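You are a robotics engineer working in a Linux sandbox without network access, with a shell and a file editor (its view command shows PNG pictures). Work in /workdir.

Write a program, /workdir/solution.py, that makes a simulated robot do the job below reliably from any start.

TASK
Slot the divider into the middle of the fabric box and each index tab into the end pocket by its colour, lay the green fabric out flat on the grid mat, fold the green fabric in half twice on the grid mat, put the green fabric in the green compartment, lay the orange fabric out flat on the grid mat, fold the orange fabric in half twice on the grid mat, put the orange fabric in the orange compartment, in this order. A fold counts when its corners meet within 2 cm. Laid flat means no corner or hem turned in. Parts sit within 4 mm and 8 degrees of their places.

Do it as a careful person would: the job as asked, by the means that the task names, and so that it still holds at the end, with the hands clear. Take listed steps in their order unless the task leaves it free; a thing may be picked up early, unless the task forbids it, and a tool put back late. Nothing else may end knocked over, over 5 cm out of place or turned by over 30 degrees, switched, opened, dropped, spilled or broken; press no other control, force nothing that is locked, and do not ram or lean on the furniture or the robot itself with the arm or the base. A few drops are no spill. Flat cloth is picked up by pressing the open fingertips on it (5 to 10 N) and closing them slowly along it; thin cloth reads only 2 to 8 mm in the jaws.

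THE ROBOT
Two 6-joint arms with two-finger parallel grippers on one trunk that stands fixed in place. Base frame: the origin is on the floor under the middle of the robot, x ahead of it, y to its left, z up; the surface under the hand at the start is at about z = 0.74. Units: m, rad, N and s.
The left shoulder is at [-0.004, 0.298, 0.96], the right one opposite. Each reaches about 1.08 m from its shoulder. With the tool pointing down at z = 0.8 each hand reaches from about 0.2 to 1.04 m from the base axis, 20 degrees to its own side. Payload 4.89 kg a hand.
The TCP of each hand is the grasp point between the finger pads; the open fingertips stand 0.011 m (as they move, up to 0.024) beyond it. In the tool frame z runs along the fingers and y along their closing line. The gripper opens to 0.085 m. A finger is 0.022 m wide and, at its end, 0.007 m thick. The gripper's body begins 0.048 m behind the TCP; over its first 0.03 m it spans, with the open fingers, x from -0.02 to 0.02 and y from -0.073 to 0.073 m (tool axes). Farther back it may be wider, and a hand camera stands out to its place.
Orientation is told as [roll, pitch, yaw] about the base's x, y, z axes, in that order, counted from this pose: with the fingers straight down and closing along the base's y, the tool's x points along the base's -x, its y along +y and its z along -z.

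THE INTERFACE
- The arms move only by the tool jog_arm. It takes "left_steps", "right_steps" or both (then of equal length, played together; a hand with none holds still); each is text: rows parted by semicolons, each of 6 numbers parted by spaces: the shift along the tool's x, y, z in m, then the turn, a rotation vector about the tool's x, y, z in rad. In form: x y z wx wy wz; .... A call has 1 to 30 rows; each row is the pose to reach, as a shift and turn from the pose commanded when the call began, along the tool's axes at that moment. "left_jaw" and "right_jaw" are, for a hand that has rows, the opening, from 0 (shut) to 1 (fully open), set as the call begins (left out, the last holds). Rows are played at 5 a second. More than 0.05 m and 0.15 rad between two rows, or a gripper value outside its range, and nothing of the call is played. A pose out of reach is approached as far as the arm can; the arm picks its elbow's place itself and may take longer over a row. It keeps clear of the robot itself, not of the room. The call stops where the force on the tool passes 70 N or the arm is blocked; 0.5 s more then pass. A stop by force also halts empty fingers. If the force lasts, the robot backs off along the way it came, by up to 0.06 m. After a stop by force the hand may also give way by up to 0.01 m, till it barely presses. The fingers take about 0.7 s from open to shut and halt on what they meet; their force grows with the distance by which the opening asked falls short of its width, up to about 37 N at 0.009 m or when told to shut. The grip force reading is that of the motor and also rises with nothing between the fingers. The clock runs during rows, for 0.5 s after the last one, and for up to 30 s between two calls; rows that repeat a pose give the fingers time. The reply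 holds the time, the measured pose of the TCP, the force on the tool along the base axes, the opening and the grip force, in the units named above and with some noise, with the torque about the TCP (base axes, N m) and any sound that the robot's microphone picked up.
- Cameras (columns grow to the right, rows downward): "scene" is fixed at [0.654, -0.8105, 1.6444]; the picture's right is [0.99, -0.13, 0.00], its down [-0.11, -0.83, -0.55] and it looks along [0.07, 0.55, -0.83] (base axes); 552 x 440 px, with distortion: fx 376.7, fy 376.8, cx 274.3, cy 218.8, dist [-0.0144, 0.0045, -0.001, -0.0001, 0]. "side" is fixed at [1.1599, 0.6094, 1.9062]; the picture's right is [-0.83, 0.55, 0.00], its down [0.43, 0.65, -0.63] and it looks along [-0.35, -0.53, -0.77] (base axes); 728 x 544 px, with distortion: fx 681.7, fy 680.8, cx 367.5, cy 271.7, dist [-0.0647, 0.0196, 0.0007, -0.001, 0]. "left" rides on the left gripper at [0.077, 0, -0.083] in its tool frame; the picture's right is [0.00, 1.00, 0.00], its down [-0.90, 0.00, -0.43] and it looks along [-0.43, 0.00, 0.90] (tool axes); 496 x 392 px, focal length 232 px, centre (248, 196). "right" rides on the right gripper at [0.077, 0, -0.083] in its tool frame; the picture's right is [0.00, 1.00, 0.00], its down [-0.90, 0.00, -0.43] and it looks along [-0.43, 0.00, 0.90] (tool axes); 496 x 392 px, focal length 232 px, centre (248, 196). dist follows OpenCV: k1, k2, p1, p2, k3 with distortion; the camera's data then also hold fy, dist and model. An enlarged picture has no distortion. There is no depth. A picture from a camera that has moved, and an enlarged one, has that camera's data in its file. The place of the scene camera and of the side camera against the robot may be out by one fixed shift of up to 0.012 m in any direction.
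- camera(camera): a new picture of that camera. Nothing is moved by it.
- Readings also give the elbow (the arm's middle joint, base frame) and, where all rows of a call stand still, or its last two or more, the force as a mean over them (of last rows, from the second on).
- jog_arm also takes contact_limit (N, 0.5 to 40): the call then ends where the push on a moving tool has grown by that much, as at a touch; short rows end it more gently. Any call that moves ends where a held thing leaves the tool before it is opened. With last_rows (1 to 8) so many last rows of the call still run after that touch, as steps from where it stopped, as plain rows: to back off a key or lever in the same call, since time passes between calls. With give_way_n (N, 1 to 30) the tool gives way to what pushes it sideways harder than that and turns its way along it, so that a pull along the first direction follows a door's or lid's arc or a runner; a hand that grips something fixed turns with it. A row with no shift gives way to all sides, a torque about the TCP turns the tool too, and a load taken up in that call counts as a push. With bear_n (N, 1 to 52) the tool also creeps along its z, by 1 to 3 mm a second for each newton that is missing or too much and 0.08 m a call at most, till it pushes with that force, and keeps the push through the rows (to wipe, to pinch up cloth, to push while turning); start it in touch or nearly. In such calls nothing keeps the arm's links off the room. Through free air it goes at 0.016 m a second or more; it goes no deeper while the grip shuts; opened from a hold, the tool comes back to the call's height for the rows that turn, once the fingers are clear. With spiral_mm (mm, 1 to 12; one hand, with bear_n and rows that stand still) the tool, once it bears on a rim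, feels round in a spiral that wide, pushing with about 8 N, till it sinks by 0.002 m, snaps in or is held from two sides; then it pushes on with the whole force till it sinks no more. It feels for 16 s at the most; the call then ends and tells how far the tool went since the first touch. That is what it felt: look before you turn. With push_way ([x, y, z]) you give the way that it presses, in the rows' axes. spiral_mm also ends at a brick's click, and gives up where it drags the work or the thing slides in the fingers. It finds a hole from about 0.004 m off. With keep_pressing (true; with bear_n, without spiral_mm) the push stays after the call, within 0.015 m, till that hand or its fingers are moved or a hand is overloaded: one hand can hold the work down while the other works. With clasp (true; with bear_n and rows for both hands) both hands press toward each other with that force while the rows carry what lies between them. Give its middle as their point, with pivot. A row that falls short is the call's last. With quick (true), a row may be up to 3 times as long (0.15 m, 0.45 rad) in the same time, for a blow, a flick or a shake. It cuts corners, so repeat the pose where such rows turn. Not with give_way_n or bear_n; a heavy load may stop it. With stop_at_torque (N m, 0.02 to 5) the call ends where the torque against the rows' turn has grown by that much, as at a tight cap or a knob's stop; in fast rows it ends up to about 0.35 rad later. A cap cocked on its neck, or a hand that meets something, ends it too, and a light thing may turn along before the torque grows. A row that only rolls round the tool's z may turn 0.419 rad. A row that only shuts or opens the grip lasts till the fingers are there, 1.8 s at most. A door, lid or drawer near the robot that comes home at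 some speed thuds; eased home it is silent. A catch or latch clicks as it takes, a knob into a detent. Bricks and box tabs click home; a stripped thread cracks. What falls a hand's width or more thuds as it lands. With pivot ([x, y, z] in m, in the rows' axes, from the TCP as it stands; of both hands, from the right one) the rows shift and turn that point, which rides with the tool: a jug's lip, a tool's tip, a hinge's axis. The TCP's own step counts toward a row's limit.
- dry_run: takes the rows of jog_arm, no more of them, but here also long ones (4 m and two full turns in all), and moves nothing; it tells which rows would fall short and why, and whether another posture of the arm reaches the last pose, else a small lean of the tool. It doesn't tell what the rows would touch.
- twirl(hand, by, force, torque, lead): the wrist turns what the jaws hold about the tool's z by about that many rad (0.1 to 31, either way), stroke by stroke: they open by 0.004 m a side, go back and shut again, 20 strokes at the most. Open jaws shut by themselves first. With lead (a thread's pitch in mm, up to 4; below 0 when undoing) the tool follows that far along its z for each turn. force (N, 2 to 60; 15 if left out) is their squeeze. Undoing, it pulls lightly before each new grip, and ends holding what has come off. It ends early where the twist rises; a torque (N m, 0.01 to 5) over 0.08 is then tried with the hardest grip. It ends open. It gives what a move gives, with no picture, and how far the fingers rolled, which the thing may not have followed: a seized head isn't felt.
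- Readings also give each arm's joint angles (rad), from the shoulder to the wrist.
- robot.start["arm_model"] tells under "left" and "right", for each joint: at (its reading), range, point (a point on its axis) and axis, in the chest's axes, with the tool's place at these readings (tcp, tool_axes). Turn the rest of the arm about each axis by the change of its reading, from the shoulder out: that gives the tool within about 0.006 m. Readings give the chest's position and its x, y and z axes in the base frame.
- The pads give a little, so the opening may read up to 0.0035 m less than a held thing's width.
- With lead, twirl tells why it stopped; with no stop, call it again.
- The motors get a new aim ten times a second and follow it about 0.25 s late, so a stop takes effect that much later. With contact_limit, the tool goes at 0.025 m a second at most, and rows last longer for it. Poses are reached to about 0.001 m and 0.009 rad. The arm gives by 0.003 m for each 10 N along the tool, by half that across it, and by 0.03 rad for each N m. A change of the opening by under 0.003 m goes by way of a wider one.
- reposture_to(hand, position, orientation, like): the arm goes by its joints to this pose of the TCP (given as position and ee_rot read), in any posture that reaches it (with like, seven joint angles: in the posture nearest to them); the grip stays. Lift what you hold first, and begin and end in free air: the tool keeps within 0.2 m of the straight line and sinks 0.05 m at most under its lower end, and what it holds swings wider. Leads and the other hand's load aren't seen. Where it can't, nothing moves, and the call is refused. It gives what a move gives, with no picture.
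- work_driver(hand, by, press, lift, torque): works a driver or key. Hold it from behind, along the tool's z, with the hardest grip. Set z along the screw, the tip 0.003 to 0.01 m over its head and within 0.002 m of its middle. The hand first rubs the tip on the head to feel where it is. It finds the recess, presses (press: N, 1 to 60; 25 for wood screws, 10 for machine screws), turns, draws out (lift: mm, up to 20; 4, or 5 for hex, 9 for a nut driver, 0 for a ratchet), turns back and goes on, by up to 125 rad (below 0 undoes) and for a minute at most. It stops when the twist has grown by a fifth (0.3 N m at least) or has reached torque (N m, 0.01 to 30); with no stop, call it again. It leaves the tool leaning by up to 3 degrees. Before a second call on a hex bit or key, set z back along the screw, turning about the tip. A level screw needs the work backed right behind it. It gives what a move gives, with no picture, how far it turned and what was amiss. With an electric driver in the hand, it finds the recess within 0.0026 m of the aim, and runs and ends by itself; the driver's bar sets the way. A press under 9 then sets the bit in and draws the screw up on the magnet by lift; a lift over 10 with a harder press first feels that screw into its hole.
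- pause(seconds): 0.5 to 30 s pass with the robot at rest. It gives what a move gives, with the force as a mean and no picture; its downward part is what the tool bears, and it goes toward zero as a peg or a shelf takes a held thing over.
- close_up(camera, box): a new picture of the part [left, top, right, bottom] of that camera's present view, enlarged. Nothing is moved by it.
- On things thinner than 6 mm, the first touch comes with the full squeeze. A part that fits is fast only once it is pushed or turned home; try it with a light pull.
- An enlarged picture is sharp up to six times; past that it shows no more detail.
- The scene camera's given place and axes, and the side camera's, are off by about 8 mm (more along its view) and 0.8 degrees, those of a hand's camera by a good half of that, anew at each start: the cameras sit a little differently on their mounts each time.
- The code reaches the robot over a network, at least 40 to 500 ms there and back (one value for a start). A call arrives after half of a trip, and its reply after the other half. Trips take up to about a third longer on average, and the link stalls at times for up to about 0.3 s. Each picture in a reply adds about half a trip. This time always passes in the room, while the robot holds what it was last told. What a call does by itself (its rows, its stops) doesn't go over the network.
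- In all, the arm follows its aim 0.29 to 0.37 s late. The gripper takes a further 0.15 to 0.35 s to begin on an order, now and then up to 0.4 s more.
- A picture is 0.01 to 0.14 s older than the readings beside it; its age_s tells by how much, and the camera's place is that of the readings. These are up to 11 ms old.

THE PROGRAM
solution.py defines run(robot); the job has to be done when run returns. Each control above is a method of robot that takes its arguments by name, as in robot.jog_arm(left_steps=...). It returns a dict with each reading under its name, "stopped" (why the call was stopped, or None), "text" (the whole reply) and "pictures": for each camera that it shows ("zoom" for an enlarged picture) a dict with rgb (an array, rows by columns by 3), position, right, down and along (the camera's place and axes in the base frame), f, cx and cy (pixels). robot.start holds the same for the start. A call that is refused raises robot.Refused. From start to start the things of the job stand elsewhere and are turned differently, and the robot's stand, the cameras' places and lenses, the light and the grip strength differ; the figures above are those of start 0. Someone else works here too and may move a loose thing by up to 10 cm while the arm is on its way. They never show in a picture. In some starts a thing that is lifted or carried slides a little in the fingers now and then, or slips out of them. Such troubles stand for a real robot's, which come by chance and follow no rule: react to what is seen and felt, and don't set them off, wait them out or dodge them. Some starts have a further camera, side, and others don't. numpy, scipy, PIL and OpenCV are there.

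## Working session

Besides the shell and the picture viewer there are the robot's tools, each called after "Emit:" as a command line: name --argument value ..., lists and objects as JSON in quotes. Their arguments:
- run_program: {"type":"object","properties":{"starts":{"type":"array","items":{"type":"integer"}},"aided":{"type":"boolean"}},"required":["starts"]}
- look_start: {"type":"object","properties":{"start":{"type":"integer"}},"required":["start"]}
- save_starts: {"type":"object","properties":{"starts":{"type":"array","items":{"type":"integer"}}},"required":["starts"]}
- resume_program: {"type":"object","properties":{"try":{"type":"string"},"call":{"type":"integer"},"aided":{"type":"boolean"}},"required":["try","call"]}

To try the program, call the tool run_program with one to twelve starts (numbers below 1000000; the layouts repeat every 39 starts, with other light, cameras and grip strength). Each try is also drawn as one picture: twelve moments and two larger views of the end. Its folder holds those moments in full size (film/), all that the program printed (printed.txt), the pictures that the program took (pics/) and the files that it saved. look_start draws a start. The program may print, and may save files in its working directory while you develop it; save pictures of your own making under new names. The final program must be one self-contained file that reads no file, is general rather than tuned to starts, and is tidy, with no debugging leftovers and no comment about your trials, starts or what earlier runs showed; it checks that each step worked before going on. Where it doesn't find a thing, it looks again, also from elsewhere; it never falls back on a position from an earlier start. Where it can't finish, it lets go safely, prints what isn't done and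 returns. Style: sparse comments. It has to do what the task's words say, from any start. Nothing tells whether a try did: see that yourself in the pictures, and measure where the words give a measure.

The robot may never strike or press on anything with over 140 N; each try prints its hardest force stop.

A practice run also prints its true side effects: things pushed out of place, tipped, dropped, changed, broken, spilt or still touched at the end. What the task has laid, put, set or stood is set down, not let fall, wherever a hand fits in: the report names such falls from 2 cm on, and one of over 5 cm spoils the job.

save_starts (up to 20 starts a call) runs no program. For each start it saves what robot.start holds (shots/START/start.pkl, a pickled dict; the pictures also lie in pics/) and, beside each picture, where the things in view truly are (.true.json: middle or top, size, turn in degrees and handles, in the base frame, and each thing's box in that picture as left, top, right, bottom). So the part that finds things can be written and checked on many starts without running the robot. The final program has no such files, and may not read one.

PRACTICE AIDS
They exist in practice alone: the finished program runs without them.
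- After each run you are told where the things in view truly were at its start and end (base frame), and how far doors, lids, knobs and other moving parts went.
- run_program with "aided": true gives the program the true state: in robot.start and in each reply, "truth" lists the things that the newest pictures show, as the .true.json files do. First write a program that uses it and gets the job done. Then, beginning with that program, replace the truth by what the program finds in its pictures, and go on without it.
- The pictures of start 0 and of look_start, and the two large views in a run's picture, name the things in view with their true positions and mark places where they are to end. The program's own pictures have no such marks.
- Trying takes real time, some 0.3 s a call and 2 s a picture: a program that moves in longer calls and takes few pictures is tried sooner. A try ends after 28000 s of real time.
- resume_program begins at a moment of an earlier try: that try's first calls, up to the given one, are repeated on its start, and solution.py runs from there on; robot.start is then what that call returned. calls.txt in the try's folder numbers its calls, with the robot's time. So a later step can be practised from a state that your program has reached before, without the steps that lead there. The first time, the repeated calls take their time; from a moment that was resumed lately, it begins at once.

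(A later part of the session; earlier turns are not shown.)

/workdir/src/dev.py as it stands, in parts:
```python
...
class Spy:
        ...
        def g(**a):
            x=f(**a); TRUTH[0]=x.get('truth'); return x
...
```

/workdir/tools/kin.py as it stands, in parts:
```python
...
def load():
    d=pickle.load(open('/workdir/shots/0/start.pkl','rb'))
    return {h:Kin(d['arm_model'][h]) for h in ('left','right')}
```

```bash
cd /workdir && sed -n 1,260p src/40_fabric.py
```

```text
# ---------------------------------------------------------------- handling the fabrics

PLEAT = 0.034
HOLDING = 0.00055
DRAW = 0.045
BACK = 0.012
OPENINGS = (0.036, 0.05, 0.059, 0.066, 0.072, 0.077)
ROCK = 0.03
LIGHT, FIRM = 7, 17
COMPARTMENTS = {'green': (-0.086, 0.0, 0.006), 'orange': (0.086, 0.0, 0.006)}
FOLDED = {1: (SIDE, SIDE / 2), 2: (SIDE / 2, SIDE / 2)}


class Grip:
    """One hand's pinch: the fingers close along 'inward', which points to the bulk of the cloth."""

    def __init__(self, arm, point, inward, side, tilt=0.0):
        self.arm, self.point, self.inward, self.side, self.tilt = arm, point, inward, side, tilt
        self.table, self.roll = point[2], 0.0

    def start(self):
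        self.roll = 0.0
        return self.pose(self.point, self.inward)

    def pose(self, point, inward, draw=0.0, spare=1.0):
        """The fingertips at a point, leant out no more than the reach asks; None if that does not help."""
        out, down = self.arm.outward(point), point[2] < self.table + 0.04
        axis = inward * np.sign(np.cross(out, inward)[2]) if down else np.cross(UP, out)
        for lean in (0.0, 0.08, 0.16, 0.25, 0.35) + (() if down else (0.5, 0.65, 0.8)):
            R = turn(-axis * lean) @ leaning(self.side * inward) @ turn([0.0, self.tilt, 0.0])
            p = point - R @ [-0.009 * np.clip(R[2, 0] / 0.2, -1, 1), 0, FINGERTIP]
            beyond = (0.06 * UP + 0.012 * out if down else 0.025 * out) - draw * inward * (inward @ out < 0)
            q = self.arm.solve(p + spare * beyond, R, any_roll=True)
            if q is not None:
                self.roll += wrap(q[5] - self.roll)
                return p, turn(self.arm.forward(q)[3][5] * (np.clip(self.roll, -2.85, 2.85) - self.roll)) @ R
        return None


class Course:
    """The way on which two hands lift a sheet and lay it down, so that it trails behind them; 'end' is their last place."""

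    def __init__(self, grips, end, lead, hang, square, brink=None):
        left, right = (grips[hand].point for hand in HANDS)
        self.span, self.end, self.lead, self.hang, self.brink = norm(left - right), end, lead, hang, brink
        self.start = Frame.flat((left + right) / 2, bearing(left - right) - np.pi / 2)
        self.inwards = {hand: grips[hand].inward @ self.start.R for hand in HANDS}
        if square:
            self.inwards = {hand: unit(np.round(way * 0.6) + 0.1 * way) for hand, way in self.inwards.items()}

    def station(self, frame):
        left = min(self.span / 2, SIDE / 2 - MARGIN)
        return {hand: (frame.place([0, v, 0]), frame.R @ self.inwards[hand]) for hand, v in zip(HANDS, (left, left - self.span))}

    def before_end(self, *steps):
        return [self.station(self.end.nudged([-self.lead * s, 0, z, 0, 0, 0])) for s, z in steps]

    def rising(self, height):
        shift, swing = self.end.place([-self.lead * 0.6 * self.hang, 0, 0]) - self.start.p, rotvec(self.start.R.T @ self.end.R)
        return [self.station(Frame(self.start.p + s * shift + z * height * UP, self.start.R @ turn(s * swing)))
                for s, z in ((0.1, 0.45), (0.4, 0.8), (0.7, 0.95), (1.0, 1.0))]

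    def sinking(self):
        hang = self.hang
        if self.brink:
            return self.before_end((self.brink + 0.04, hang + 0.03), (self.brink + 0.04, 0.08), (self.brink - 0.06, 0.055), (0.03, 0.042))
        return self.before_end((1.15 * hang + 0.035, hang + 0.03), (1.15 * hang + 0.01, hang - 0.01), (0.5 * hang, 0.55 * hang), (0.03, 0.042))

    def landing(self, draw):
        return [{hand: place + (draw,) for hand, place in self.before_end((-BACK, 0.026))[0].items()}]

    def checkpoints(self, draw=0.0):
        return self.rising(self.hang + 0.06)[:2] + self.sinking()[::3] + self.landing(draw)


class Fabric:
    """Spreads one fabric on the mat, folds it and puts it away."""

    def __init__(self, cell, colour):
        self.cell, self.body, self.eyes, self.mat, self.colour = cell, cell.body, cell.eyes, cell.mat, colour
        self.held, self.left_at = {}, [self.mat.p]
        self.areas, self.remedies = [], []

    def on_mat(self, u, v, angle=0.0):
        return self.mat.nudged([u, v, 0, 0, 0, angle])

    def tip(self, hand):
        p, R = self.body.pose(hand)
        return p + FINGERTIP * R[:, 2]

    def look_down(self, near, points, slant=0.0):
        pose = self.eyes.aimed('right', near, 0.1 * self.body.arms['right'].outward(near) + slant - UP, 0.42, self.mat.R[:, 1])
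        self.body.travel({'right': pose, 'left': self.cell.park('left')}, {hand: FULL_OPEN for hand in HANDS})
        return self.eyes.look('right', points, 0.03)

    def survey(self, near):
        """The fabric from above, with its relief; looks again, and elsewhere, till all of it is in the picture."""
        for attempt in range(4):
            near = at_height(near, self.mat.p[2])
            view = self.look_down(near, near + rectangle(0.15, 0.17, 0.05)[0] @ self.mat.R.T)
            try:
                cloth = Cloth(view, self.colour, near + 0.002 * UP, free=self.cell.free)
            except Trouble:
                near = self.cell.find_heap(self.colour)
                continue
            if cloth.seen.all() or attempt >= 2:
                cloth.add_relief([view] + [self.look_down(near, cloth.edge, 0.28 * way) for way in self.mat.R.T[1::-1]], self.mat)
                return cloth
            near = cloth.middle
        raise Trouble('the %s fabric is not in view' % self.colour)

    def rate(self, grips, stations):
        """How well these grips can be taken and carried through the stations; None if they cannot."""
        score, trial = 0.0, {hand: copy.copy(grip) for hand, grip in grips.items()}
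        for station in [None] + stations:
            poses = {hand: grip.pose(*station[hand]) if station else grip.start() for hand, grip in trial.items()}
            if None in poses.values() or not all(self.cell.clear(*pose) for pose in poses.values()):
                return None
            room = self.body.room(poses) if len(poses) == 2 else 1.0
            if room < 0.012:
                return None
            score += min(room, 0.06) - 0.3 * sum(1 + R[2, 2] for _, R in poses.values())
            score -= sum(0.003 * abs(grip.roll) + 0.2 * max(abs(grip.roll) - 2.7, 0) for grip in trial.values())
        return score

    def choose(self, wanted, plan, tilts=(0.0,), floor=0.0):
        """The best grips for a dict of hand: (point, inward), judged there and at the stations that plan(grips) gives."""
        middle = np.mean([point for point, _ in wanted.values()], axis=0)
        for tilt in tilts:
            options = []
            for sides in itertools.product((1, -1), repeat=len(wanted)):
                grips = {}
                for side, (hand, (point, inward)) in zip(sides, wanted.items()):
                    away = -np.sign((point - middle) @ leaning(side * inward)[:, 0])
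                    grips[hand] = Grip(self.body.arms[hand], at_height(point, self.mat.p[2] + floor), inward, side, tilt * away)
                score = self.rate(grips, plan(grips))
                if score is not None:
                    options.append((score, grips))
            if options:
                return max(options, key=lambda option: option[0])[1]
        return None

    def press(self, grips, opening, force=LIGHT):
        """Presses the open fingertips on the cloth."""
        if grips is None:
            raise Trouble('the %s fabric is out of reach' % self.colour)
        poses = {hand: grip.start() for hand, grip in grips.items()}
        self.body.travel({**{hand: self.cell.park(hand) for hand in HANDS}, **{hand: raised(pose, 0.06) for hand, pose in poses.items()}},
                         dict.fromkeys(grips, opening))
        self.held = dict(grips)
        self.body.sweep({hand: [raised(pose, 0.004)] for hand, pose in poses.items()}, 0.12)
        self.body.stay(grips, 4 if force == LIGHT else 7, bear_n=force)

    def pinch(self, grips, force=LIGHT):
        """Closes the pressed fingers along the cloth and lifts a little; puts it back if a hand is empty."""
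        body = self.body
        self.press(grips, PLEAT, force)
        body.stay(grips, 5, 0.0, bear_n=force)
        note('closed', *['%.1f' % (1000 * body.width(h)) for h in grips])
        poses = {hand: body.pose(hand) for hand in grips}
        if self.holds():
            body.sweep({hand: [raised(pose, 0.025)] for hand, pose in poses.items()}, 0.1)
        if not self.holds():
            body.sweep({hand: [raised(pose, 0.003)] for hand, pose in poses.items()}, 0.1)
            self.part(0.05)
            raise Trouble('the pinch missed the %s fabric' % self.colour)

    def holds(self):
        return all(self.body.width(hand) > HOLDING for hand in self.held)

    def check_hold(self):
        if not self.holds():
            raise Trouble('the %s fabric is not in the fingers' % self.colour)

    def carry(self, stations, speed=0.2, **options):
        """Takes the held points through stations, each a dict of hand: (point, inward)."""
        routes = {hand: [grip.pose(*s[hand]) or grip.pose(*s[hand], spare=0.0) for s in stations] for hand, grip in self.held.items()}
        if any(pose is None for route in routes.values() for pose in route):
            raise Trouble('the way with the %s fabric is out of reach' % self.colour)
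        stopped = self.body.sweep(routes, speed, **options)
        for hand, grip in self.held.items():
            grip.point, grip.inward = stations[-1][hand][:2]
        self.check_hold()
        if stopped:
            raise Trouble(stopped)

    def part(self, widest, draw=0.6, spread=0.0):
        """Opens the pressed fingers step by step while the hands draw outward, so that the inner fingers push nothing back."""
        body = self.body
        body.stay(self.held, 3, bear_n=10)
        middle = np.mean([self.tip(hand) for hand in self.held], axis=0)
        for opening in OPENINGS:
            step = opening - max(body.jaws[hand] for hand in self.held)
            if step < 0.004 or opening > widest:
                continue
            paths, jaws = {}, {}
            for hand, grip in self.held.items():
                p, R = body.pose(hand)
                shift = -draw * step * grip.side * level(R[:, 1]) + spread * level(self.tip(hand) - middle)
                clear = self.cell.clear(p + shift, R, opening)
                shift *= clear and body.arms[hand].solve(p + shift, R, 0.05) is not None
                paths[hand] = [(p + s * shift, R) for s in (0.1, 0.45, 0.8, 1.0)]
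                jaws[hand] = opening if clear else max(body.jaws[hand], 0.02)
            body.play(paths, jaws, bear_n=10)
        self.withdraw()

    def land(self, way):
        """Sets the held edge down so that it points ahead, and stretches the pleats out."""
        body = self.body
        body.sweep({hand: [(body.pose(hand)[0] - way * BACK - 0.023 * UP, body.pose(hand)[1])] for hand in self.held}, 0.1)
        self.part(0.073, 0.75, 0.0015)

    def smooth(self, flaw):
        """Pins the cloth inside a flaw with one finger and sweeps the flaw out with the other."""
        body, opening = self.body, flaw.astride
        point = flaw.foot + flaw.outward * (opening / 2 if opening else -0.007)
        for hand in ('right', 'left'):
            grips = self.choose({hand: (point, -flaw.outward)}, lambda _: [{hand: (at_height(point, self.mat.p[2]) + 0.04 * flaw.outward, -flaw.outward)}])
            if grips:
                p, R = grips[hand].start()
                tip, rock = p + FINGERTIP * R[:, 2], turn(np.cross(flaw.outward, UP) * (0.0 if opening else ROCK))
                pose = tip + rock @ (p - tip), rock @ R
                body.travel({**{h: self.cell.park(h) for h in HANDS}, hand: raised(pose, 0.05)}, {hand: opening})
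                self.held = grips
                body.sweep({hand: [raised(pose, 0.004)]}, 0.12)
                self.part(opening + 0.04 if opening else FULL_OPEN)
                return [(point, point + flaw.outward * opening / 2, point + 0.077 * flaw.outward, bool(opening))]
        return []

    def slide(self, point, stops):
        """Slides the fabric under the pressed fingertips; each stop is a place for the point, and a turn."""
        swings = [0.0] + [swing for _, swing in stops]
        closing = turn(-(min(swings) + max(swings)) / 2 * UP) @ self.mat.R[:, 1]
        way = lambda _: [{'right': (place, turn(swing * UP) @ closing)} for place, swing in stops]
        self.press(self.choose({'right': (point, closing)}, way), 0.06)
        (p, R), rows, last = self.body.pose('right'), [], np.zeros(3)
        for place, swing in stops:
            goal = np.r_[(place - point)[:2], swing]
            count = 3 + int(max(norm((goal - last)[:2]) / 0.008, abs(goal[2] - last[2]) / 0.08))
            rows += [last + s * (goal - last) for s in np.r_[eased(count), 1]]
            last = goal
        self.body.play({'right': [(p + at_height(row, 0.0), turn(row[2] * UP) @ R) for row in rows]}, bear_n=LIGHT)
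        self.withdraw()

    def centre(self, cloth):
        """Brings the fabric to the middle of the mat, square with it."""
        corners = cloth.quad()[0]
        askew = wrap(bearing(corners[1] - corners[0]) - bearing(self.mat.R[:, 0]), np.pi / 2)
        note('shift', self.mat.local(corners.mean(0))[:2].round(3), '%.2f' % askew)
        self.slide(corners.mean(0), [(self.mat.place([-0.005, 0, 0]), -askew)])

    def scrape(self, cloth):
        """Slides the worst flaw out over the table's edge, where what is tucked in drops free, and draws it back."""
        flaw, middle = cloth.flaws()[0], cloth.quad()[0].mean(0)
        reach = (flaw.rim - middle) @ flaw.outward
        swing = wrap(bearing(-self.mat.R[:, 0]) - bearing(flaw.outward) + 0.4) - 0.4
        out = self.cell.brink + 2 * max(flaw.gap, cloth.faults().short - 0.005) + 0.035 - reach
        back, square = np.clip(out - 0.12, 0.0, 0.03), np.pi / 4 * (reach > 0.145)
```

```bash
cd /workdir && sed -n 261,504p src/40_fabric.py; sed -n 274,279p src/38_fitter.py
```

```text
        note('scrape', self.mat.local(flaw.rim)[:2].round(2), '%.0f %.0f %.2f %.3f' % (1000 * flaw.size, 1000 * flaw.gap, swing, out))
        mark([(middle, middle, flaw.rim, True)], 'strokes')
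        stops = [(back - 0.02, -0.02, 0.1 * swing), (back - 0.02, -0.02, swing), (-min(out, 0.12), -0.02, swing),
                 (back * np.cos(square) - 0.005, back * np.sin(square), swing + square)]
        self.slide(middle - back * flaw.outward, [(self.mat.place([u, v, 0]), angle) for u, v, angle in stops])

    def overhang(self, cloth):
        return (np.abs(self.mat.local(cloth.edge)[:, :2]) - MAT / 2).max()

    def iron(self, cloth):
        done = []
        for flaw in cloth.flaws():
            if len(done) < 3 and (flaw.size > 0.008 or not done) and all(norm(flaw.foot - stroke[0]) > 0.07 for stroke in done):
                note('flaw', self.mat.local(flaw.foot)[:2].round(2), '%.0f %.0f' % (1000 * flaw.size, 1000 * flaw.astride))
                done += self.smooth(flaw)
        mark(done, 'strokes')

    def let_go(self, opening=0.03):
        self.body.stay(self.held, 3, opening)
        self.withdraw()

    def withdraw(self):
        poses = {hand: self.body.pose(hand) for hand in self.held}
        self.body.sweep({hand: [(p - 0.06 * R[:, 2], R)] for hand, (p, R) in poses.items()}, 0.15)
        self.left_at, self.held = [self.tip(hand) for hand in self.held], {}

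    def set_down(self):
        """Lays whatever is still held on the mat and opens the fingers."""
        body = self.body
        empty = [hand for hand in self.held if not HOLDING < body.width(hand) < 0.02]
        self.left_at = [self.tip(hand) for hand in self.held] or self.left_at
        self.held = {hand: grip for hand, grip in self.held.items() if hand not in empty}
        if empty:
            body.sweep({hand: [raised(body.pose(hand), 0.05)] for hand in empty}, jaws={hand: PLEAT for hand in empty})
        if not self.held:
            return
        if len(self.held) == 1:
            body.travel({hand: self.cell.park(hand) for hand in HANDS if hand not in self.held})
        middle = np.mean([self.tip(hand) for hand in self.held], axis=0)
        goals = self.mat.place([[-0.08, 0.08, max(middle[2] - self.mat.p[2], 0.05)], [-0.08, -0.04 * (len(self.held) == 1), 0.012]])
        body.sweep({hand: [(body.pose(hand)[0] + goal - middle, body.pose(hand)[1]) for goal in goals] for hand in self.held}, 0.15)
        self.let_go()

    def tauten(self, most):
        """Draws the hands apart till the cloth pulls; gives how far they have parted."""
        p, R = self.body.pose('right')
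        away = level(self.tip('right') - self.tip('left'))
        self.body.play({'right': [(p + away * s, R) for s in np.arange(0.004, max(most, 0.01), 0.004)]}, contact_limit=2.0)
        self.check_hold()
        note('taut %.3f %.3f %.1f' % (norm(self.tip('right') - self.tip('left')), norm(self.body.pose('right')[0] - p), (self.body.force('left') - self.body.force('right')) @ away / 2))
        return (self.body.pose('right')[0] - p) @ away

    def lay_out(self, grips, course):
        """Hangs the fabric from both hands, taut, and lays it down."""
        self.pinch(grips)
        course.span -= 0.008
        self.carry(course.rising(0.3), ease=True)
        course.span += self.tauten(0.35 - course.span) - 0.005
        self.carry(course.sinking()[:1], ease=True)
        self.carry(course.sinking()[1:] + course.landing(DRAW), 0.14)
        self.land(course.lead * course.end.R[:, 0])

    def hang_out(self, spots):
        """Hangs the fabric from the right hand by its best spot, and trails it across the mat."""
        station = lambda u, v, z: {'right': (self.mat.place([u, v, z]), self.mat.R[:, 1])}
        for spot in sorted(spots, key=lambda spot: -spot.merit):
            grips = self.choose({'right': (spot.point, spot.closing)}, lambda _: [station(-0.05, -0.1, 0.0)])
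            if grips:
                break
        note('hang', self.mat.local(spot.point)[:2].round(2), '%.2f' % spot.merit, spot.corner)
        mark([(spot.point, spot.closing)])
        self.pinch(grips)
        grip = self.held['right']
        self.carry([{'right': (grip.point + 0.25 * UP, grip.inward)}, station(-0.05, 0.0, 0.38)], ease=True)
        self.carry([station(-0.06, 0.17, 0.34)], ease=True)
        self.carry([station(-0.06, 0.16, 0.28), station(-0.05, -0.06, 0.06), station(-0.05, -0.11, 0.026)], 0.15)
        self.land(-self.mat.R[:, 1])

    def plan_lay(self, cloth, spots):
        """The grips and the course for the most promising pair of spots that the hands can take."""
        arm, pairs = self.body.arms['left'], []
        squareness = np.interp(cloth.area, [0.03, 0.05], [0.3, 1.0])
        for left in spots:
            if Grip(arm, left.point, left.closing, 1).start() is None:
                continue
            for right in spots:
                span, line = norm(left.point - right.point), unit(left.point - right.point)
                if span < 0.105 or line @ self.mat.R[:, 1] < -0.15:
                    continue
                ahead = np.array([line[1], -line[0], 0.0])
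                side = np.sign((left.bulk + right.bulk + 10 * (cloth.middle - left.point)) @ ahead) or 1.0
                beyond = ((left.point - cloth.edge[::10]) @ ahead * side).max()
                aligned = min(spot.bulk @ unit(side * ahead - sign * line * spot.corner) for spot, sign in ((left, 1), (right, -1)))
                shared = beyond < 0.05 and max(cloth.share_hem(left, right), squareness * (aligned > 0.9))
                score = left.merit + right.merit + min(span, 0.22) * (2.0 + 2.0 * shared) - 0.3 * (span > 0.27)
                score += 0.08 * shared * sum(abs(spot.closing @ line) < 0.5 for spot in (left, right))
                score += 0.3 * (side < 0 and cloth.area > 0.046)
                pairs.append((score - 6 * squareness * max(beyond - 0.04, 0), left, right, shared > 0, -side if beyond < 0.06 else -1.0))
        tried = []
        for score, left, right, shared, lead in sorted(pairs, key=lambda pair: -pair[0]):
            points, line = np.array([left.point, right.point]), unit(left.point - right.point)
            if sum(np.abs(points - other).max() < 0.03 for other in tried) >= 4:
                continue
            if len(tried) > 60:
                break
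            tried.append(points)
            span = norm(points[0] - points[1])
            aside = shared * (left.corner - right.corner) * max(SIDE / 2 - MARGIN - span / 2, 0)
            end = (self.on_mat(0.0, 0.0, 0.08) if lead < 0 else self.on_mat(-0.015, 0.015, 0.18)).nudged([lead * (SIDE / 2 - DEPTH - 0.03), aside, 0, 0, 0, 0])
            brink = self.mat.local(end.p)[0] + self.cell.brink + 0.03 if lead > 0 and self.cell.brink else None
            course = lambda grips: Course(grips, end, lead, SIDE - (DEPTH + PLEAT / 2 if shared else DEPTH), shared, brink)
            wanted = {hand: (spot.point, spot.closing * np.sign(spot.closing @ (spot.bulk - 0.3 * sign * line)))
                      for hand, spot, sign in zip(HANDS, (left, right), (1, -1))}
            grips = self.choose(wanted, lambda grips: course(grips).checkpoints(0.6 * DRAW), (0.0, 0.2, 0.38))
            if grips:
                note('pair', '%.2f/%.2f n%d' % (score, max(p[0] for p in pairs), len(tried)), 'hem' * bool(shared), lead, 't%.1f' % abs(grips['left'].tilt),
                     *['%s%s%.2f' % (self.mat.local(s.point)[:2].round(2), 'C' if s.corner else 'd' if s.closing is s.bulk else 'e', s.merit) for s in (left, right)])
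                mark([(s.point, s.closing) for s in (left, right)])
                return grips, course(grips)
        return None

    def is_flat(self, cloth):
        """Mere waves are let pass once some smoothing has been tried."""
        return cloth.is_flat(SMOOTH if len(self.remedies) < 2 else FLAT)

    def remedy(self, cloth):
        """What to try next on a fabric that is nearly flat; None once neither scraping nor ironing helps."""
        roughness = cloth.roughness()
        options = [self.iron, self.scrape][::-1 if cloth.flaws()[0].gap > SMOOTH.ear else 1]
        spent = [step for step, before in self.remedies if roughness > 0.8 * before] + [self.scrape] * (self.cell.brink is None)
        options = [step for step in options if step not in spent and len(self.remedies) < 7]
        self.remedies += [(step, roughness) for step in options[:1]]
        return options[0] if options else None

    def spread(self, cloth):
        """One step toward a fabric that lies flat on the mat."""
        if self.is_flat(cloth):
            return self.centre(cloth)
        remedy = cloth.is_square() and cloth.flaws() and self.remedy(cloth)
        if remedy:
            return remedy(cloth)
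        used = lambda spot: any(norm(spot.point - point) < 0.05 for point in self.left_at)
        spots = [spot._replace(merit=spot.merit - 0.1 * used(spot) + self.cell.chance.uniform(0, 0.05)) for spot in cloth.spots()]
        self.areas, self.remedies = self.areas + [cloth.area] if cloth.area < 0.047 else [], []
        plan = self.plan_lay(cloth, spots) if (np.diff(self.areas) < 0.003).sum() < 3 else None
        if plan:
            return self.lay_out(*plan)
        self.areas = []
        return self.hang_out(spots)

    def halve(self, cloth, hands, end, lead, force):
        """Lifts the fabric by its middle line, so that the halves hang together, and lays them down as one."""
        corners = cloth.quad()[0]
        sides = [corners[k + 1] - corners[k] + corners[k - 2] - corners[k - 1] for k in (0, 1)]
        along, across = (side / 2 for side in sorted(sides, key=lambda side: -abs(side @ end.R[:, 0])))
        inward, across = unit(along) * np.sign(along @ end.R[:, 0]), across * np.sign(across @ end.R[:, 1])
        hang, reach = (norm(along) - PLEAT) / 2, (norm(across) / 2 - 0.014) * (len(hands) - 1)
        lanes = dict(zip(hands, (reach, -reach)))
        points = {hand: corners.mean(0) + v * unit(across) for hand, v in lanes.items()}
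        stations = [{hand: (end.place([lead * (hang / 2 - PLEAT / 4 - s), 1.012 * v, z]), end.R[:, 0]) for hand, v in lanes.items()}
                    for s, z in ((1.15 * hang + 0.035, hang + 0.03), (1.15 * hang + 0.01, hang - 0.01), (0.5 * hang, 0.55 * hang), (0.03, 0.042), (0.0, 0.006))]
        grips = self.choose({hand: (point, inward) for hand, point in points.items()}, lambda _: stations[::4], (0.0, 0.2))
        mark([(point, inward) for point in points.values()])
        self.pinch(grips, force)
        self.carry([{hand: (grip.point + (hang + 0.025) * UP, inward) for hand, grip in grips.items()}], 0.12)
        self.carry(stations[:1], ease=True)
        self.carry(stations[1:], 0.1)
        self.let_go()

    def floor(self):
        """The floor of the fabric's compartment, with its second axis pointing away from the mat."""
        box = self.cell.box
        away = -box.R[:, 1] * np.sign(box.local(self.mat.p)[1])
        return Frame.flat(box.place(COMPARTMENTS[self.colour]), bearing(away) - np.pi / 2)

    def fold(self, cloth, folds):
        """The second fold needs a firm pinch to take both layers; it leaves the crease facing the compartment."""
        if folds == 0:
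            return self.halve(cloth, HANDS, self.on_mat(-0.02, 0.0, 0.1), -1, LIGHT)
        end = self.on_mat(np.clip(self.mat.local(self.floor().p)[0], -0.05, 0.05), 0.02, np.pi / 2)
        return self.halve(cloth, ['right'], end, 1, FIRM)

    def stow(self, packet):
        """Takes the packet by its last fold and draws it over the wall onto the floor of its compartment."""
        self.cell.find_box([self.eyes.look('right')])
        floor, corners = self.floor(), packet.quad()[0]
        sides = (corners + np.roll(corners, 1, 0)) / 2
        spine = max(sides, key=lambda point: point @ floor.R[:, 1])
        inward = unit(sides.mean(0) - spine)
        stations = [{'left': (floor.place([0, s, z]), -floor.R[:, 1])}
                    for s, z in ((-0.14, 0.085), (-0.11, 0.1), (-0.06, 0.1), (0.0, 0.055), (0.03, 0.022), (0.044, 0.008))]
        mark([(spine + 0.012 * inward, inward)])
        self.pinch(self.choose({'left': (spine + 0.012 * inward, inward)}, lambda _: stations[1:2]), FIRM)
        self.carry(stations[:3], 0.1)
        self.carry(stations[3:], 0.08)
        self.let_go(0.022)

    def look_in(self):
        """What lies in the compartment."""
        floor = self.floor()
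        return Contents(self.cell.view_of(floor.p, 0.0, 0.12, 0.36, size=0.14), self.colour, floor)

    def fetch_back(self, point):
        """Lifts the fabric out of its compartment by a point and trails it across the mat."""
        floor, station = self.floor(), lambda u, v, z: {'left': (self.mat.place([u, v, z]), -self.mat.R[:, 1])}
        point = floor.place(np.clip(floor.local(point), -0.04, 0.04))
        self.pinch(self.choose({'left': (point, -floor.R[:, 1])}, lambda _: [station(-0.04, 0.08, 0.0)], floor=0.006))
        self.carry([{'left': (point + 0.25 * UP, -floor.R[:, 1])}, station(-0.04, -0.06, 0.26)], ease=True)
        self.carry([station(-0.04, -0.06, 0.16), station(-0.04, 0.04, 0.05), station(-0.04, 0.08, 0.012)], 0.15)
        self.let_go()

    def tried(self, step, *arguments):
        """Whether a step went through; if not, the fabric is set down."""
        try:
            step(*arguments)
            return True
        except Trouble as trouble:
            note('TROUBLE', trouble)
            self.set_down()
            return False

    def put_away(self):
        """Spreads, folds and stows the fabric; how it is seen to lie decides each next step."""
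        near, folds = self.cell.find_heap(self.colour), 0
        for _ in range(80):
            cloth = self.survey(near)
            report(self, cloth, folds)
            folds = folds if folds and cloth.is_folded(*FOLDED[folds]) else 0
            if folds == 2:
                self.tried(self.stow, cloth)
                for _ in range(3):
                    contents = self.look_in()
                    report(self, contents, 3)
                    if contents.is_neat():
                        return
                    if contents.middle is None or self.tried(self.fetch_back, contents.middle):
                        break
                folds *= contents.middle is None
            elif folds or self.is_flat(cloth) and self.overhang(cloth) < 0.004:
                folds += self.tried(self.fold, cloth, folds)
            else:
                self.tried(self.spread, cloth)
            near = self.mat.place([-0.015, 0.0, 0.0]) if self.mat.local(self.left_at[0])[1] > -0.2 else cloth.middle
        raise Trouble('the %s fabric does not come to lie as it should' % self.colour)
            R = turn(unit(np.cross(UP, R[:, 2])) * max(np.arccos(np.clip(-R[2, 2], -1, 1)) - 0.7, 0)) @ R
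            if self.reaches(hand, Frame(over - 0.09 * UP, R), 0.13):
                options.append((abs(np.sin(yaw)) + 0.1 * norm(rotvec(self.tool(hand).R.T @ R)), R))
        return min(options, key=lambda option: option[0], default=(0, None))[1]

    def fetch(self, name):
```

```bash
cd /workdir && cat src/22_loose.py; cat body_drop27.py
```

```text
# ---------------------------------------------------------------- finding a part that has fallen

class Outline:
    """Points on a part's face, on its rim and round it, about its middle."""

    def __init__(self, shape):
        self.half = shape.high[1]
        near = np.abs(shape.points[:, 1] - self.half) < 1e-6
        points, along = shape.points[near] * [1, 0, 1], shape.tangents[near]
        out = np.cross(along, [0, 1, 0]) * 0.006
        gaps = np.array([shape.distance(points + k * out) for k in (1, -1)])
        keep = np.flatnonzero(gaps.max(0) > 0.001)[::3]
        self.rim, self.along = points[keep] - shape.middle, along[keep]
        self.ring = self.rim + 1.2 * (out * np.sign(gaps[0] - gaps[1])[:, None])[keep]
        grid = np.array(list(itertools.product(np.arange(shape.low[0] + 0.005, shape.high[0], 0.0099), [0.0], np.arange(0.005, shape.high[2], 0.0092))))
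        self.face = grid[shape.distance(grid + 0.004 * UP) == 0] - shape.middle


class Evidence:
    """What a view shows of a loose part, coarsely and finely: its colour and the edges that nothing known explains."""
    BLURS = (4.0, 2.0, 0.7)

    def __init__(self, view, name, scene, near):
        self.view, size, mm = view, tuple(view.size), view.scale(near) / 1000
        pixels = np.stack(np.meshgrid(*(np.arange(0.5, n, 2) for n in size)), -1)
        coarse, material = (np.float32(layer).reshape(pixels.shape[:2]) for layer in seen_at(view, pixels.reshape(-1, 2), scene))
        depth, material = (cv2.resize(layer, size, interpolation=cv2.INTER_NEAREST) for layer in (coarse, material))
        self.depth = depth + 0.003
        colour, red = np.minimum(likeness(view, name) / 0.8, 1), view.tones()[0]
        alike = morph(material == MATERIALS.index(name), cv2.MORPH_DILATE, 1.5 * mm)
        if name == 'brown' and (material == 2).sum() > 3000:
            colour *= np.clip((np.percentile(red[material == 2], 70) - 0.05 - red) / 0.07, 0, 1)
        fresh, face = ~alike * colour, np.where(alike, 0.75, 1.4) * colour - 0.4
        folds = np.abs(cv2.Laplacian(np.float32(1 / coarse), -1)) * coarse.clip(0, 1) ** 2 * mm > 0.0005
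        unknown = (cv2.morphologyEx(material, cv2.MORPH_GRADIENT, disc(2.2 * mm)) == 0) & ~morph(cv2.resize(np.uint8(folds), size), cv2.MORPH_DILATE, mm)
        log = np.log(view.rgb / view.white + 30, dtype=np.float32)
        sharp, broad = (self.slopes(cv2.GaussianBlur(log, (0, 0), blur)) * mm for blur in (max(0.6 * mm, 0.9), 2.0 * mm))
        edges = np.tanh(np.maximum(sharp - broad - 0.3 * sharp.max(0) - 0.002, 0) / 0.01) * unknown * cv2.dilate(np.float32(colour), disc(2 * mm))
        self.levels = []
        for blur in self.BLURS:
            soft = lambda image: cv2.GaussianBlur(np.float32(image), (0, 0), 0.6 * blur * mm)
            rims = [soft(cv2.dilate(np.float32(layer), disc(0.7 * blur * mm))) for layer in edges]
            self.levels.append((soft(face - edges.max(0)), soft(fresh), np.array(rims)))

    @staticmethod
    def slopes(image):
        across, down = (cv2.Sobel(image, -1, *order) / 8 for order in ((1, 0), (0, 1)))
        return np.array([np.linalg.norm(across * np.sin(a) - down * np.cos(a), axis=2) for a in np.arange(8) * np.pi / 8])

    def read(self, points):
        """The pixel of each point, its row and column, and whether it is in sight."""
        pixels = self.view.project(points)
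        columns, rows = np.moveaxis(np.clip(np.round(pixels), 0, self.view.size - 1).astype(int), -1, 0)
        return pixels, (rows, columns), self.view.inside(pixels) & (np.linalg.norm(points - self.view.p, axis=-1) < self.depth[rows, columns])

    def rate(self, outline, p, R, level):
        """How well each pose's face and rim are borne out, and how squarely it faces the camera."""
        face, fresh, rims = self.levels[level]
        facing = ((self.view.p - p) * R[..., 1]).sum(1) / np.linalg.norm(self.view.p - p, axis=1)
        placed = lambda points: (p + np.sign(facing)[:, None] * outline.half * R[..., 1])[:, None] + points @ R.transpose(0, 2, 1)
        weighed = lambda values, seen: np.array([(values * seen).mean(1), seen.mean(1), np.ones(len(p))]) * (np.abs(facing) + 0.2)
        (_, inside, shown), (_, around, clear), (pixels, at, seen) = (self.read(placed(points)) for points in (outline.face, outline.ring, outline.rim))
        along = self.view.project(placed(outline.rim + 0.001 * outline.along)) - pixels
        way = np.round(np.arctan2(along[..., 1], along[..., 0]) * 8 / np.pi).astype(int) % 8
        return np.array([weighed(face[inside], shown), weighed(-0.6 * fresh[around], clear), weighed(rims[(way,) + at], seen)])


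def skyline(scene, near):
    """A chart round a point of the table, and the height of the solid things on it."""
    chart = Chart(near, (0.25, 0.25), 0.002)
    tops = np.full(chart.points.shape[:2], near[2], np.float32)
    for shape, frame in scene:
        for corners in frame.place(shape.corners).reshape(-1, 8, 3):
            hull = cv2.convexHull(np.round(chart.cell(corners)).astype(np.int32))
            tops = np.maximum(tops, cv2.fillConvexPoly(np.zeros_like(tops), hull, corners[:, 2].max()))
    return chart, tops


class Search:
    """Looks for a loose part in any stance near a point of the table."""

    def __init__(self, views, name, scene, near):
        self.shape, self.outline, self.near = PARTS[name], Outline(PARTS[name]), near
        self.evidence = [Evidence(view, name, scene, near) for view in views]
        self.chart, self.tops = skyline(scene, near)
        self.floor = cv2.erode(self.tops, disc(14))

    def lowest(self, R):
        return ((self.shape.corners - self.shape.middle) @ R[:, 2].T).min(0)

    def rate(self, p, R, level):
        """The views' verdict on poses of the part's middle, less for one that floats or sinks into the floor."""
        worth, seen, whole = np.moveaxis(sum(e.rate(self.outline, p, R, level) for e in self.evidence), 1, 0)
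        rim = p[:, None] + self.outline.rim @ R.transpose(0, 2, 1)
        floating = (rim[..., 2] - sample(self.tops, self.chart.cell(rim), 0)).min(1) - 0.005
        sunk = sample(self.floor, self.chart.cell(p), 0) - p[:, 2] - self.lowest(R) - 0.002
        return (1.3 * worth / (seen + 0.3 * whole)).sum(0) - 40 * np.maximum(np.maximum(floating, sunk), 0)

    def score(self, frame):
        return self.rate(frame.place(self.shape.middle)[None], frame.R[None], 2)[0]

    def seeds(self, chance, half, count, tilts):
        """Poses where the views show the part's colour; with given tilts, they rest on the floor."""
        places = self.near + chance.uniform([-half, -half, 0], [half, half, 0.075], (10 * count, 3))
        angles = chance.uniform(0, 2 * np.pi, (10 * count, 3))
        if tilts:
            angles[:, :2] = np.array(tilts)[chance.integers(0, len(tilts), 10 * count)] * np.pi / 2
        R = Rotation.from_euler('yxz', angles).as_matrix()
        if tilts:
            places[:, 2] = sample(self.floor, self.chart.cell(places), 0) - self.lowest(R)
        sights = [(e.levels[0], e.read(places)) for e in self.evidence]
        worth = np.prod([np.where(seen, face[at] + 0.3, 0.3).clip(0.05) for (face, _, _), (_, at, seen) in sights], axis=0) ** 2
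        picks = chance.choice(len(places), count, p=worth / worth.sum(), replace=False)
        return places[picks], R[picks]

    def best(self, chance, half):
        """The likeliest frame for each kind of stance: flat, on an edge, and any."""
        frames = []
        for tilts in ([(0, 1), (0, 3)], [(0, 0), (0, 0), (1, 0)], None):
            p, R = self.seeds(chance, half, 4000, tilts)
            freedom = [0.6, 0.6, 0.1, 0.1, 0.1, 0.5] if tilts else [0.5] * 6
            for level, count, step in ((0, 100, 0.005), (1, 30, 0.002), (2, 12, 0.0008)):
                scores = self.rate(p, R, level)
                keep = np.argsort(-scores)[:count]
                p, R, scores = p[keep], R[keep], scores[keep]
                for _ in range(70):
                    moves = chance.normal(0, step, (count, 6)) * (chance.random((count, 6)) < freedom)
                    q, Q = p + moves[:, :3], Rotation.from_rotvec(moves[:, 3:] / 0.04).as_matrix() @ R
                    q[:, 2] += self.lowest(R) - self.lowest(Q)
                    trial = self.rate(q, Q, level)
                    better = trial > scores
                    p[better], R[better], scores[better] = q[better], Q[better], trial[better]
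            frames.append(Frame(p[scores.argmax()] - R[scores.argmax()] @ self.shape.middle, R[scores.argmax()]))
        return frames

RNG=np.random.default_rng(START)
def drop(f,name):
    b=f.body; f.locate(name)
    start,way=next((s,w) for s,w in f.ways_to_take('right',name,HOLDS[name]) if f.seat_for('right',name,w.frame,s))
    grip=f.take('right',name,start,way); f.racked.discard(name); p,R=b.pose('right'); s=RNG.uniform()
    b.move('right',p+0.022*UP,R,0.06)
    if s<0.35: b.move('right',*b.in_reach('right',p+RNG.uniform(0.03,0.08)*UP,R))
    else:
        b.move('right',*b.in_reach('right',p+0.08*UP,R)); p,R=b.pose('right')
        seat=f.seat_for('right',name,grip,start); q,Q=raised(seat.holding(grip).pose,RIM-SEATS[name][2]+0.045)
        t=min(RNG.uniform(0.7,1.15),1); b.move('right',*b.in_reach('right',p+t*(q-p),R@turn(t*rotvec(R.T@Q))))
        if t==1: b.move('right',*b.in_reach('right',q-0.027*UP,Q))
    b.stay(['right'],5,way.width+0.006); f.held=None
    p,R=b.pose('right'); b.move('right',*b.in_reach('right',p+0.05*UP,R))
    f.cell.parts[name]=Frame(p,np.eye(3)); RNG.normal(0,0.01,3)
    views=f.cell.overview(); t=thing(TRUTH[0],NAMES[name]); note('DROPPED',name,t and ((1000*f.cell.box.local(t['centre'])).round(),t['tilt']))
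    f.cell.find_box(views); f.locate(name,views)

def run(robot):
    try:
        cell = Cell(robot)
        cell.find_mat()
        f = Fitter(cell)
        cell.find_box()
        for name in ('brown', 'green', 'orange'):
            note('=== slot', name)
            try:
                try: drop(f,name)
                except StopIteration: pass
                f.slot(name); note('SEATED',name)
            except Trouble as t: note('FAILED',name,t)
            except Exception: note('FAILED',traceback.format_exc())
        cell.overview(); note('DONE')
    except Exception:
        note(traceback.format_exc())
    savelog()
```

```bash
cd /workdir && awk '/=== slot green/,/=== slot orange/' runs/027_start4/notes.txt | cut -c1-170 | head -70
```

```text
[234 768 #95] === slot green
[238 778 #97] inspect green [0.81 0.16 0.24 0.06] (array([ 0.8884, -0.3449,  0.7719]), 81, array([-0., -0.,  1.]))
[238 778 #97] inspect orange [0.89 0.34 0.35 0.  ] (array([ 0.9012, -0.2462,  0.7725]), 81, array([-0.,  0.,  1.]))
[240 782 #98] last look green [ 0.3  0.5 -0. ] 0.98
[246 794 #98] gripped 0.05 [-0.7  0.3  0.2] 0.0
[249 801 #98] OFF right 0.0129 0.004 None
[250 802 #98] OFF right 0.0259 0.004 None
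[256 814 #100] DROPPED green (array([-118.,  -21.,    8.]), 90)
[256 814 #100] box [0.8045 0.057  0.7392] -8.1 0.76
[262 824 #103] search green [0.6391 0.075 ] [0.94 0.72 0.93] [(0.0, 0.94), (0.0, 0.72), (0.0, 0.91), (0.0, -0.17)]
[262 824 #103] located green [-116.  -23.    9.] [-0.  1.  0.] 0.94 ('err', array([-0., -1.,  0.]), 90)
[262 824 #103] fetch right 0.056 True [-1. -3.  0.]
[264 840 #104] last look green [0. 0. 0.] 0.00
[264 840 #104] last look green [0. 0. 0.] 0.00
[271 853 #104] gripped 0.056 [1.6 0.9 3.3] 15.0
[285 883 #107] search green [ 0.7293 -0.1948] [1.93 1.13 1.93] [(0.82, 1.87), (0.34, 1.0), (0.82, 1.87)]
[285 883 #107] located green [ -33. -266.   -2.] [-0.  1.  0.] 2.23 ('err', array([ 1., -0., -0.]), 90)
[287 899 #108] last look green [-0.5  0.3  0. ] 0.74
[294 914 #108] gripped 0.0501 [ 0.2 -0.4  3.8] 45.0
[299 926 #109] register right [2.4 0.6 0.2] 0.72
[300 926 #110] register left [-2.8 -6.8  0.4] 0.85
[300 926 #110] gauge [ 0.   1.  -0.3] [ 1.9 -0.4 -0.2] [-178.5   -0.4   65.8] 0.86
[304 936 #110] lower [-0.2  1.1 21.7] [ 0.1 -0.7 -0.2] stopped in row 9 (right hand): the force on the tool changed by as much as was asked; the commanded pose now lies o
[305 938 #110] lower [ 1.  -0.4 21.7] [0.5 0.3 0.5] stopped in row 5 (right hand): the force on the tool changed by as much as was asked; the commanded pose now lies on t
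[307 940 #111] register right [-0.2  0.2 -0.5] 0.78
[308 940 #112] register left [-2.7 -6.8  0.9] 0.88
[308 940 #112] gauge [-0.6  0.4 -0.1] [0.2 0.3 0.1] [-175.7   -0.7   56.3] 0.90
[312 949 #112] lower [ 0.7  0.2 21.3] [-0.7  0.2  0.8] stopped in row 10 (right hand): the force on the tool changed by as much as was asked; the commanded pose now lies 
[313 951 #112] lower [ 1.4  0.9 21.8] [ 0.2 -0.8  1.4] stopped in row 5 (right hand): the force on the tool changed by as much as was asked; the commanded pose now lies o
[315 952 #113] register right [-0.2 -0.2 -0.1] 0.80
[316 952 #114] register left [-2.5 -6.8  1. ] 0.89
[316 952 #114] gauge [ 0.2 -1.6  0.7] [-1.7  0.  -0. ] [-176.9    0.    57. ] 0.91
[320 962 #114] lower [-0.5  0.6 22. ] [-0.1 -0.5  2. ] stopped in row 9 (right hand): the force on the tool changed by as much as was asked; the commanded pose now lies o
[321 964 #114] lower [ 1.   0.5 21.9] [ 0.9 -0.9  0.2] stopped in row 5 (right hand): the force on the tool changed by as much as was asked; the commanded pose now lies o
[323 966 #115] register right [ 0.2 -0.2  0. ] 0.73
[324 966 #116] register left [-2.6 -6.5  0.9] 0.87
[324 966 #116] gauge [-0.1  0.3 -0.6] [-0.2  0.1  0.1] [-175.8   -0.5   55.6] 0.87
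[328 975 #116] lower [-0.2 -1.3 21.5] [0.1 0.2 1.3] stopped in row 9 (right hand): the force on the tool changed by as much as was asked; the commanded pose now lies on t
[329 977 #116] lower [ 1.4  0.7 21.3] [0.3 0.2 0.8] stopped in row 5 (right hand): the force on the tool changed by as much as was asked; the commanded pose now lies on t
[331 979 #117] register right [ 0.2 -0.   0.1] 0.73
[332 979 #118] register left [-2.9 -6.4  0.9] 0.85
[332 979 #118] gauge [-0.2 -0.4  0.7] [-0.5  0.4 -0. ] [-176.4    0.1   57.9] 0.89
[336 988 #118] lower [ 2.4 -0.6 22. ] [0.5 0.2 0.9] stopped in row 8 (right hand): the force on the tool changed by as much as was asked; the commanded pose now lies on t
[337 990 #118] lower [ 1.4 -0.5 21.8] [-0.4  1.2  1.8] stopped in row 5 (right hand): the force on the tool changed by as much as was asked; the commanded pose now lies o
[339 992 #119] register right [-0.3  0.1  0.1] 0.71
[340 992 #120] register left [-2.6 -6.5  0.9] 0.87
[340 992 #120] gauge [-0.2  0.   0.2] [0.1 0.  0.2] [-176.3   -0.6   56.5] 0.83
[344 1001 #120] lower [ 0.7 -0.3 22.2] [ 0.2 -0.8  1.1] stopped in row 9 (right hand): the force on the tool changed by as much as was asked; the commanded pose now lies 
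[345 1003 #120] lower [ 0.7 -0.3 22. ] [-0.3  1.2  1. ] stopped in row 5 (right hand): the force on the tool changed by as much as was asked; the commanded pose now lies 
[347 1005 #121] register right [ 0.1 -0.   0.2] 0.71
[348 1005 #122] register left [-2.7 -6.5  0.6] 0.87
[348 1005 #122] gauge [-0.1 -0.6 -0.2] [-0.8 -0.1  0. ] [-178.2   -2.2   56. ] 0.86
[352 1014 #122] lower [ 1.4  0.6 22. ] [-0.5  0.7  1.1] stopped in row 9 (right hand): the force on the tool changed by as much as was asked; the commanded pose now lies 
[353 1016 #122] lower [ 0.8  0.6 21.8] [0.5 0.7 0.6] stopped in row 5 (right hand): the force on the tool changed by as much as was asked; the commanded pose now lies on 
[354 1018 #122] TROUBLE the green index tab does not go into its seat
[356 1022 #122] OFF left 0.0678 0.670 None
[362 1034 #124] box [0.8045 0.0577 0.7387] -8.1 0.76
[368 1045 #127] search green [0.6116 0.0856] [0.98 0.68 0.96] [(0.0, 0.97), (0.0, 0.68), (0.0, 0.95), (0.0, -0.32)]
[368 1045 #127] located green [-117.  -15.    8.] [ 0.  1. -0.] 0.98 ('err', array([ 1.,  0., -1.]), 90)
[368 1045 #127] fetch right 0.05 True [ 0. -2.  1.]
[370 1060 #128] last look green [-0.  -0.1  0. ] 0.00
[370 1060 #128] last look green [-0.  -0.1  0. ] 0.00
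[377 1074 #128] gripped 0.0507 [-0.9 -0.5  5. ] 15.0
[391 1102 #131] search green [ 0.7316 -0.1966] [1.94 0.93 1.94] [(0.77, 1.81), (0.16, 0.91), (0.77, 1.83)]
[391 1102 #131] located green [ -42. -264.    0.] [-0. -1.  0.] 2.24 ('err', array([ 1., -1.,  0.]), 90)
[391 1102 #131] fetch right 0.05 True [0. 5. 0.]
[393 1115 #132] last look green [ 1.   0.4 -0.1] 0.84
[400 1128 #132] gripped 0.0499 [-0.9 -0.1  2.3] 0.0
[414 1154 #135] search green [ 0.7314 -0.1955] [1.95 1.04 1.95] [(0.78, 1.85), (0.42, 0.98), (0.78, 1.85)]
[414 1154 #135] located green [ -39. -264.    1.] [-0.  1.  0.] 2.25 ('err', array([ 1., -0.,  0.]), 90)
```

```bash
cd /workdir && grep -h "lower" runs/02[3-7]_start*/notes.txt | awk '{print}' | sed -E 's/.*lower \[ *([^]]*)\].*/\1/' | awk '{printf "%d\n", $3+0.5}' | sort -n | uniq -c
```

```text
     28 0
     46 1
     19 2
      2 3
      1 4
      1 11
      1 12
      1 17
     12 18
     13 19
      1 20
      7 21
     16 22
      4 23
      4 27
      1 35
      1 39
      1 40
      5 41
      2 42
      2 43
      2 50
```

```bash
cd /workdir/tools && cat > t_g.py <<'E'
import pickle,sys,numpy as np
np.set_printoptions(precision=1,suppress=True,linewidth=200)
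L=pickle.load(open('../runs/%s/log.pkl'%sys.argv[1],'rb'))
for i in range(int(sys.argv[2]),int(sys.argv[3])):
    e=L[i]; tr=e['truth'] or []
    d={t['name']:t for t in tr}
    if i==int(sys.argv[2]): print([ (k,v) for k,v in d.items() if 'box' in k or 'green index' in k])
    b=[v for k,v in d.items() if 'box' in k]; g=d.get('green index tab')
    if b and g:
        b=b[0]; a=np.radians(b.get('turn',0)); R=np.array([[np.cos(a),-np.sin(a),0],[np.sin(a),np.cos(a),0],[0,0,1]])
        print(i,e['tag'],e['cam'],1000*(np.array(g['centre'])-b['centre'])@R,g.get('tilt'),g.get('turn'),b.get('turn'))
E
python3 t_g.py 027_start4 108 122; sed -n '/^BOX/,/^RACKS/p' ../src/20_solids.py | head -40
```

```text
[('green index tab', {'name': 'green index tab', 'centre': [0.628, 0.084, 0.834], 'size': [0.05, 0.004, 0.056], 'yaw': 82.0, 'tilt': 179, 'foot_top_z': [0.805, 0.862]}), ('fabric box', {'name': 'fabric box', 'centre': [0.806, 0.057, 0.765], 'size': [0.18, 0.367, 0.05], 'yaw': -98.0, 'tilt': 0, 'foot_top_z': [0.74, 0.79]})]
108 gauge right [-178.   27.   69.] 179 None None
109 gauge left [-178.   27.   69.] 179 None None
110 gauge right [-174.   26.   60.] 177 None None
111 gauge left [-174.   26.   59.] 177 None None
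112 gauge right [-174.   27.   60.] 176 None None
113 gauge left [-174.   27.   60.] 176 None None
114 gauge right [-175.   26.   59.] 176 None None
115 gauge left [-175.   26.   59.] 176 None None
116 gauge right [-175.   27.   61.] 175 None None
117 gauge left [-175.   27.   61.] 175 None None
118 gauge right [-176.   26.   60.] 175 None None
119 gauge left [-176.   26.   60.] 175 None None
120 gauge right [-177.   25.   59.] 175 None None
121 gauge left [-177.   25.   59.] 175 None None
BOX = box_shape()
PARTS = {'brown': Shape([('brown', (-0.082, -0.003, 0.0), (0.082, 0.003, 0.044), 0),
                         ('brown', (-0.035, -0.003, 0.044), (0.035, 0.003, 0.066), 0.01)], 0.003),
         **{colour: Shape([(colour, (-0.025, -0.002, 0.0), (0.025, 0.002, 0.056), 0)], 0.002) for colour in ('green', 'orange')}}
RACKS = {name: Shape([('wood', (-shape.high[0] - 0.018, -0.022, -0.006), (shape.high[0] + 0.018, 0.022, 0.016), 0)], 1.0) for name, shape in PARTS.items()}
```

```bash
cd /workdir && awk '/=== slot green/,/=== slot orange/' runs/027_start11/notes.txt | cut -c1-130 | grep -v register | head -30
```

```text
[70 129 #22] === slot green
[74 136 #24] inspect green [0.98 0.37 0.   0.19] (array([ 0.9192, -0.2537,  0.7714]), 56, array([-0., -0.,  1.]))
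[74 136 #24] inspect orange [0.9  0.33 0.   0.  ] (array([ 0.9752, -0.1695,  0.7712]), 56, array([-0., -0.,  1.]))
[76 144 #25] last look green [0.4 0.6 0.1] 0.97
[82 153 #25] gripped 0.0504 [-0.7  0.1 -0.3] 0.0
[91 168 #27] DROPPED green (array([-87., -37.,  31.]), 90)
[91 168 #27] box [0.8026 0.0542 0.7391] -8.9 0.80
[97 177 #30] search green [ 0.7066 -0.0079] [0.56 0.97 0.81] [(0.0, 0.56), (0.0, 0.97), (0.0, 0.81), (0.0, -0.32)]
[97 177 #30] located green [-86. -40.  31.] [-1.    0.07  0.02] 0.97 ('err', array([-1., -1., -1.]), 90)
[97 177 #30] fetch right 0.004 False [-6.  0.  0.]
[99 193 #31] last look green [0. 0. 0.] 0.00
[99 193 #31] last look green [0. 0. 0.] 0.00
[105 202 #31] gripped 0.004 [ 0.1  0.3 -0.4] 4.0
[119 229 #34] search green [ 0.7274 -0.1992] [1.9  0.87 1.89] [(0.78, 1.75), (0.18, 0.82), (0.78, 1.76)]
[119 229 #34] located green [ -38. -253.   -1.] [0. 1. 0.] 2.20 ('err', array([-1., -2., -0.]), 90)
[119 229 #34] fetch left 0.05 True [ 0. -5.  0.]
[127 258 #34] gripped 0.0 [-0.7  0.7  4. ] 0.0
[129 262 #34] TROUBLE the fingers missed the green index tab
[133 271 #36] box [0.8029 0.0544 0.7389] -8.9 0.79
[139 280 #39] search green [ 0.7255 -0.1897] [1.74 1.05 1.74] [(0.84, 1.71), (0.38, 0.81), (0.84, 1.71)]
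[145 298 #42] search green [ 0.7016 -0.2821] [1.8  1.08 1.81] [(0.78, 1.75), (0.41, 1.0), (0.77, 1.75)]
[145 298 #42] located green [ -48. -347.   -3.] [-0. -1. -0.] 2.11 ('err', array([-1., -2., -1.]), 90)
[147 314 #43] last look green [-0.6  0.1 -0.1] 0.98
[152 323 #43] gripped 0.0497 [-1.7 -0.8  5. ] 45.0
[158 333 #45] gauge [ 1.6 -1.  -3.5] [ 0.6 -0.4 -0.2] [-178.8   -2.3   64.7] 0.68
[162 341 #45] lower [ 1.3 -0.1 18.8] [-0.4  0.   1.1] stopped in row 11 (right hand): the force on the tool changed by as much as 
[163 342 #45] lower [ 1.3 -0.1 18.7] [-0.5  0.1  1.4] stopped in row 4 (right hand): the force on the tool changed by as much as w
[166 343 #47] gauge [-0.2  0.1 -0.7] [-0.5 -0.1 -0.2] [-175.1    0.7   55.9] 0.68
[170 350 #47] lower [ 1.9 -0.6 18.1] [ 0.3  0.2 -0.2] stopped in row 11 (right hand): the force on the tool changed by as much as 
[171 352 #47] lower [ 1.8 -0.5 17.8] [-0.9  0.3  0.7] stopped in row 4 (right hand): the force on the tool changed by as much as w
```

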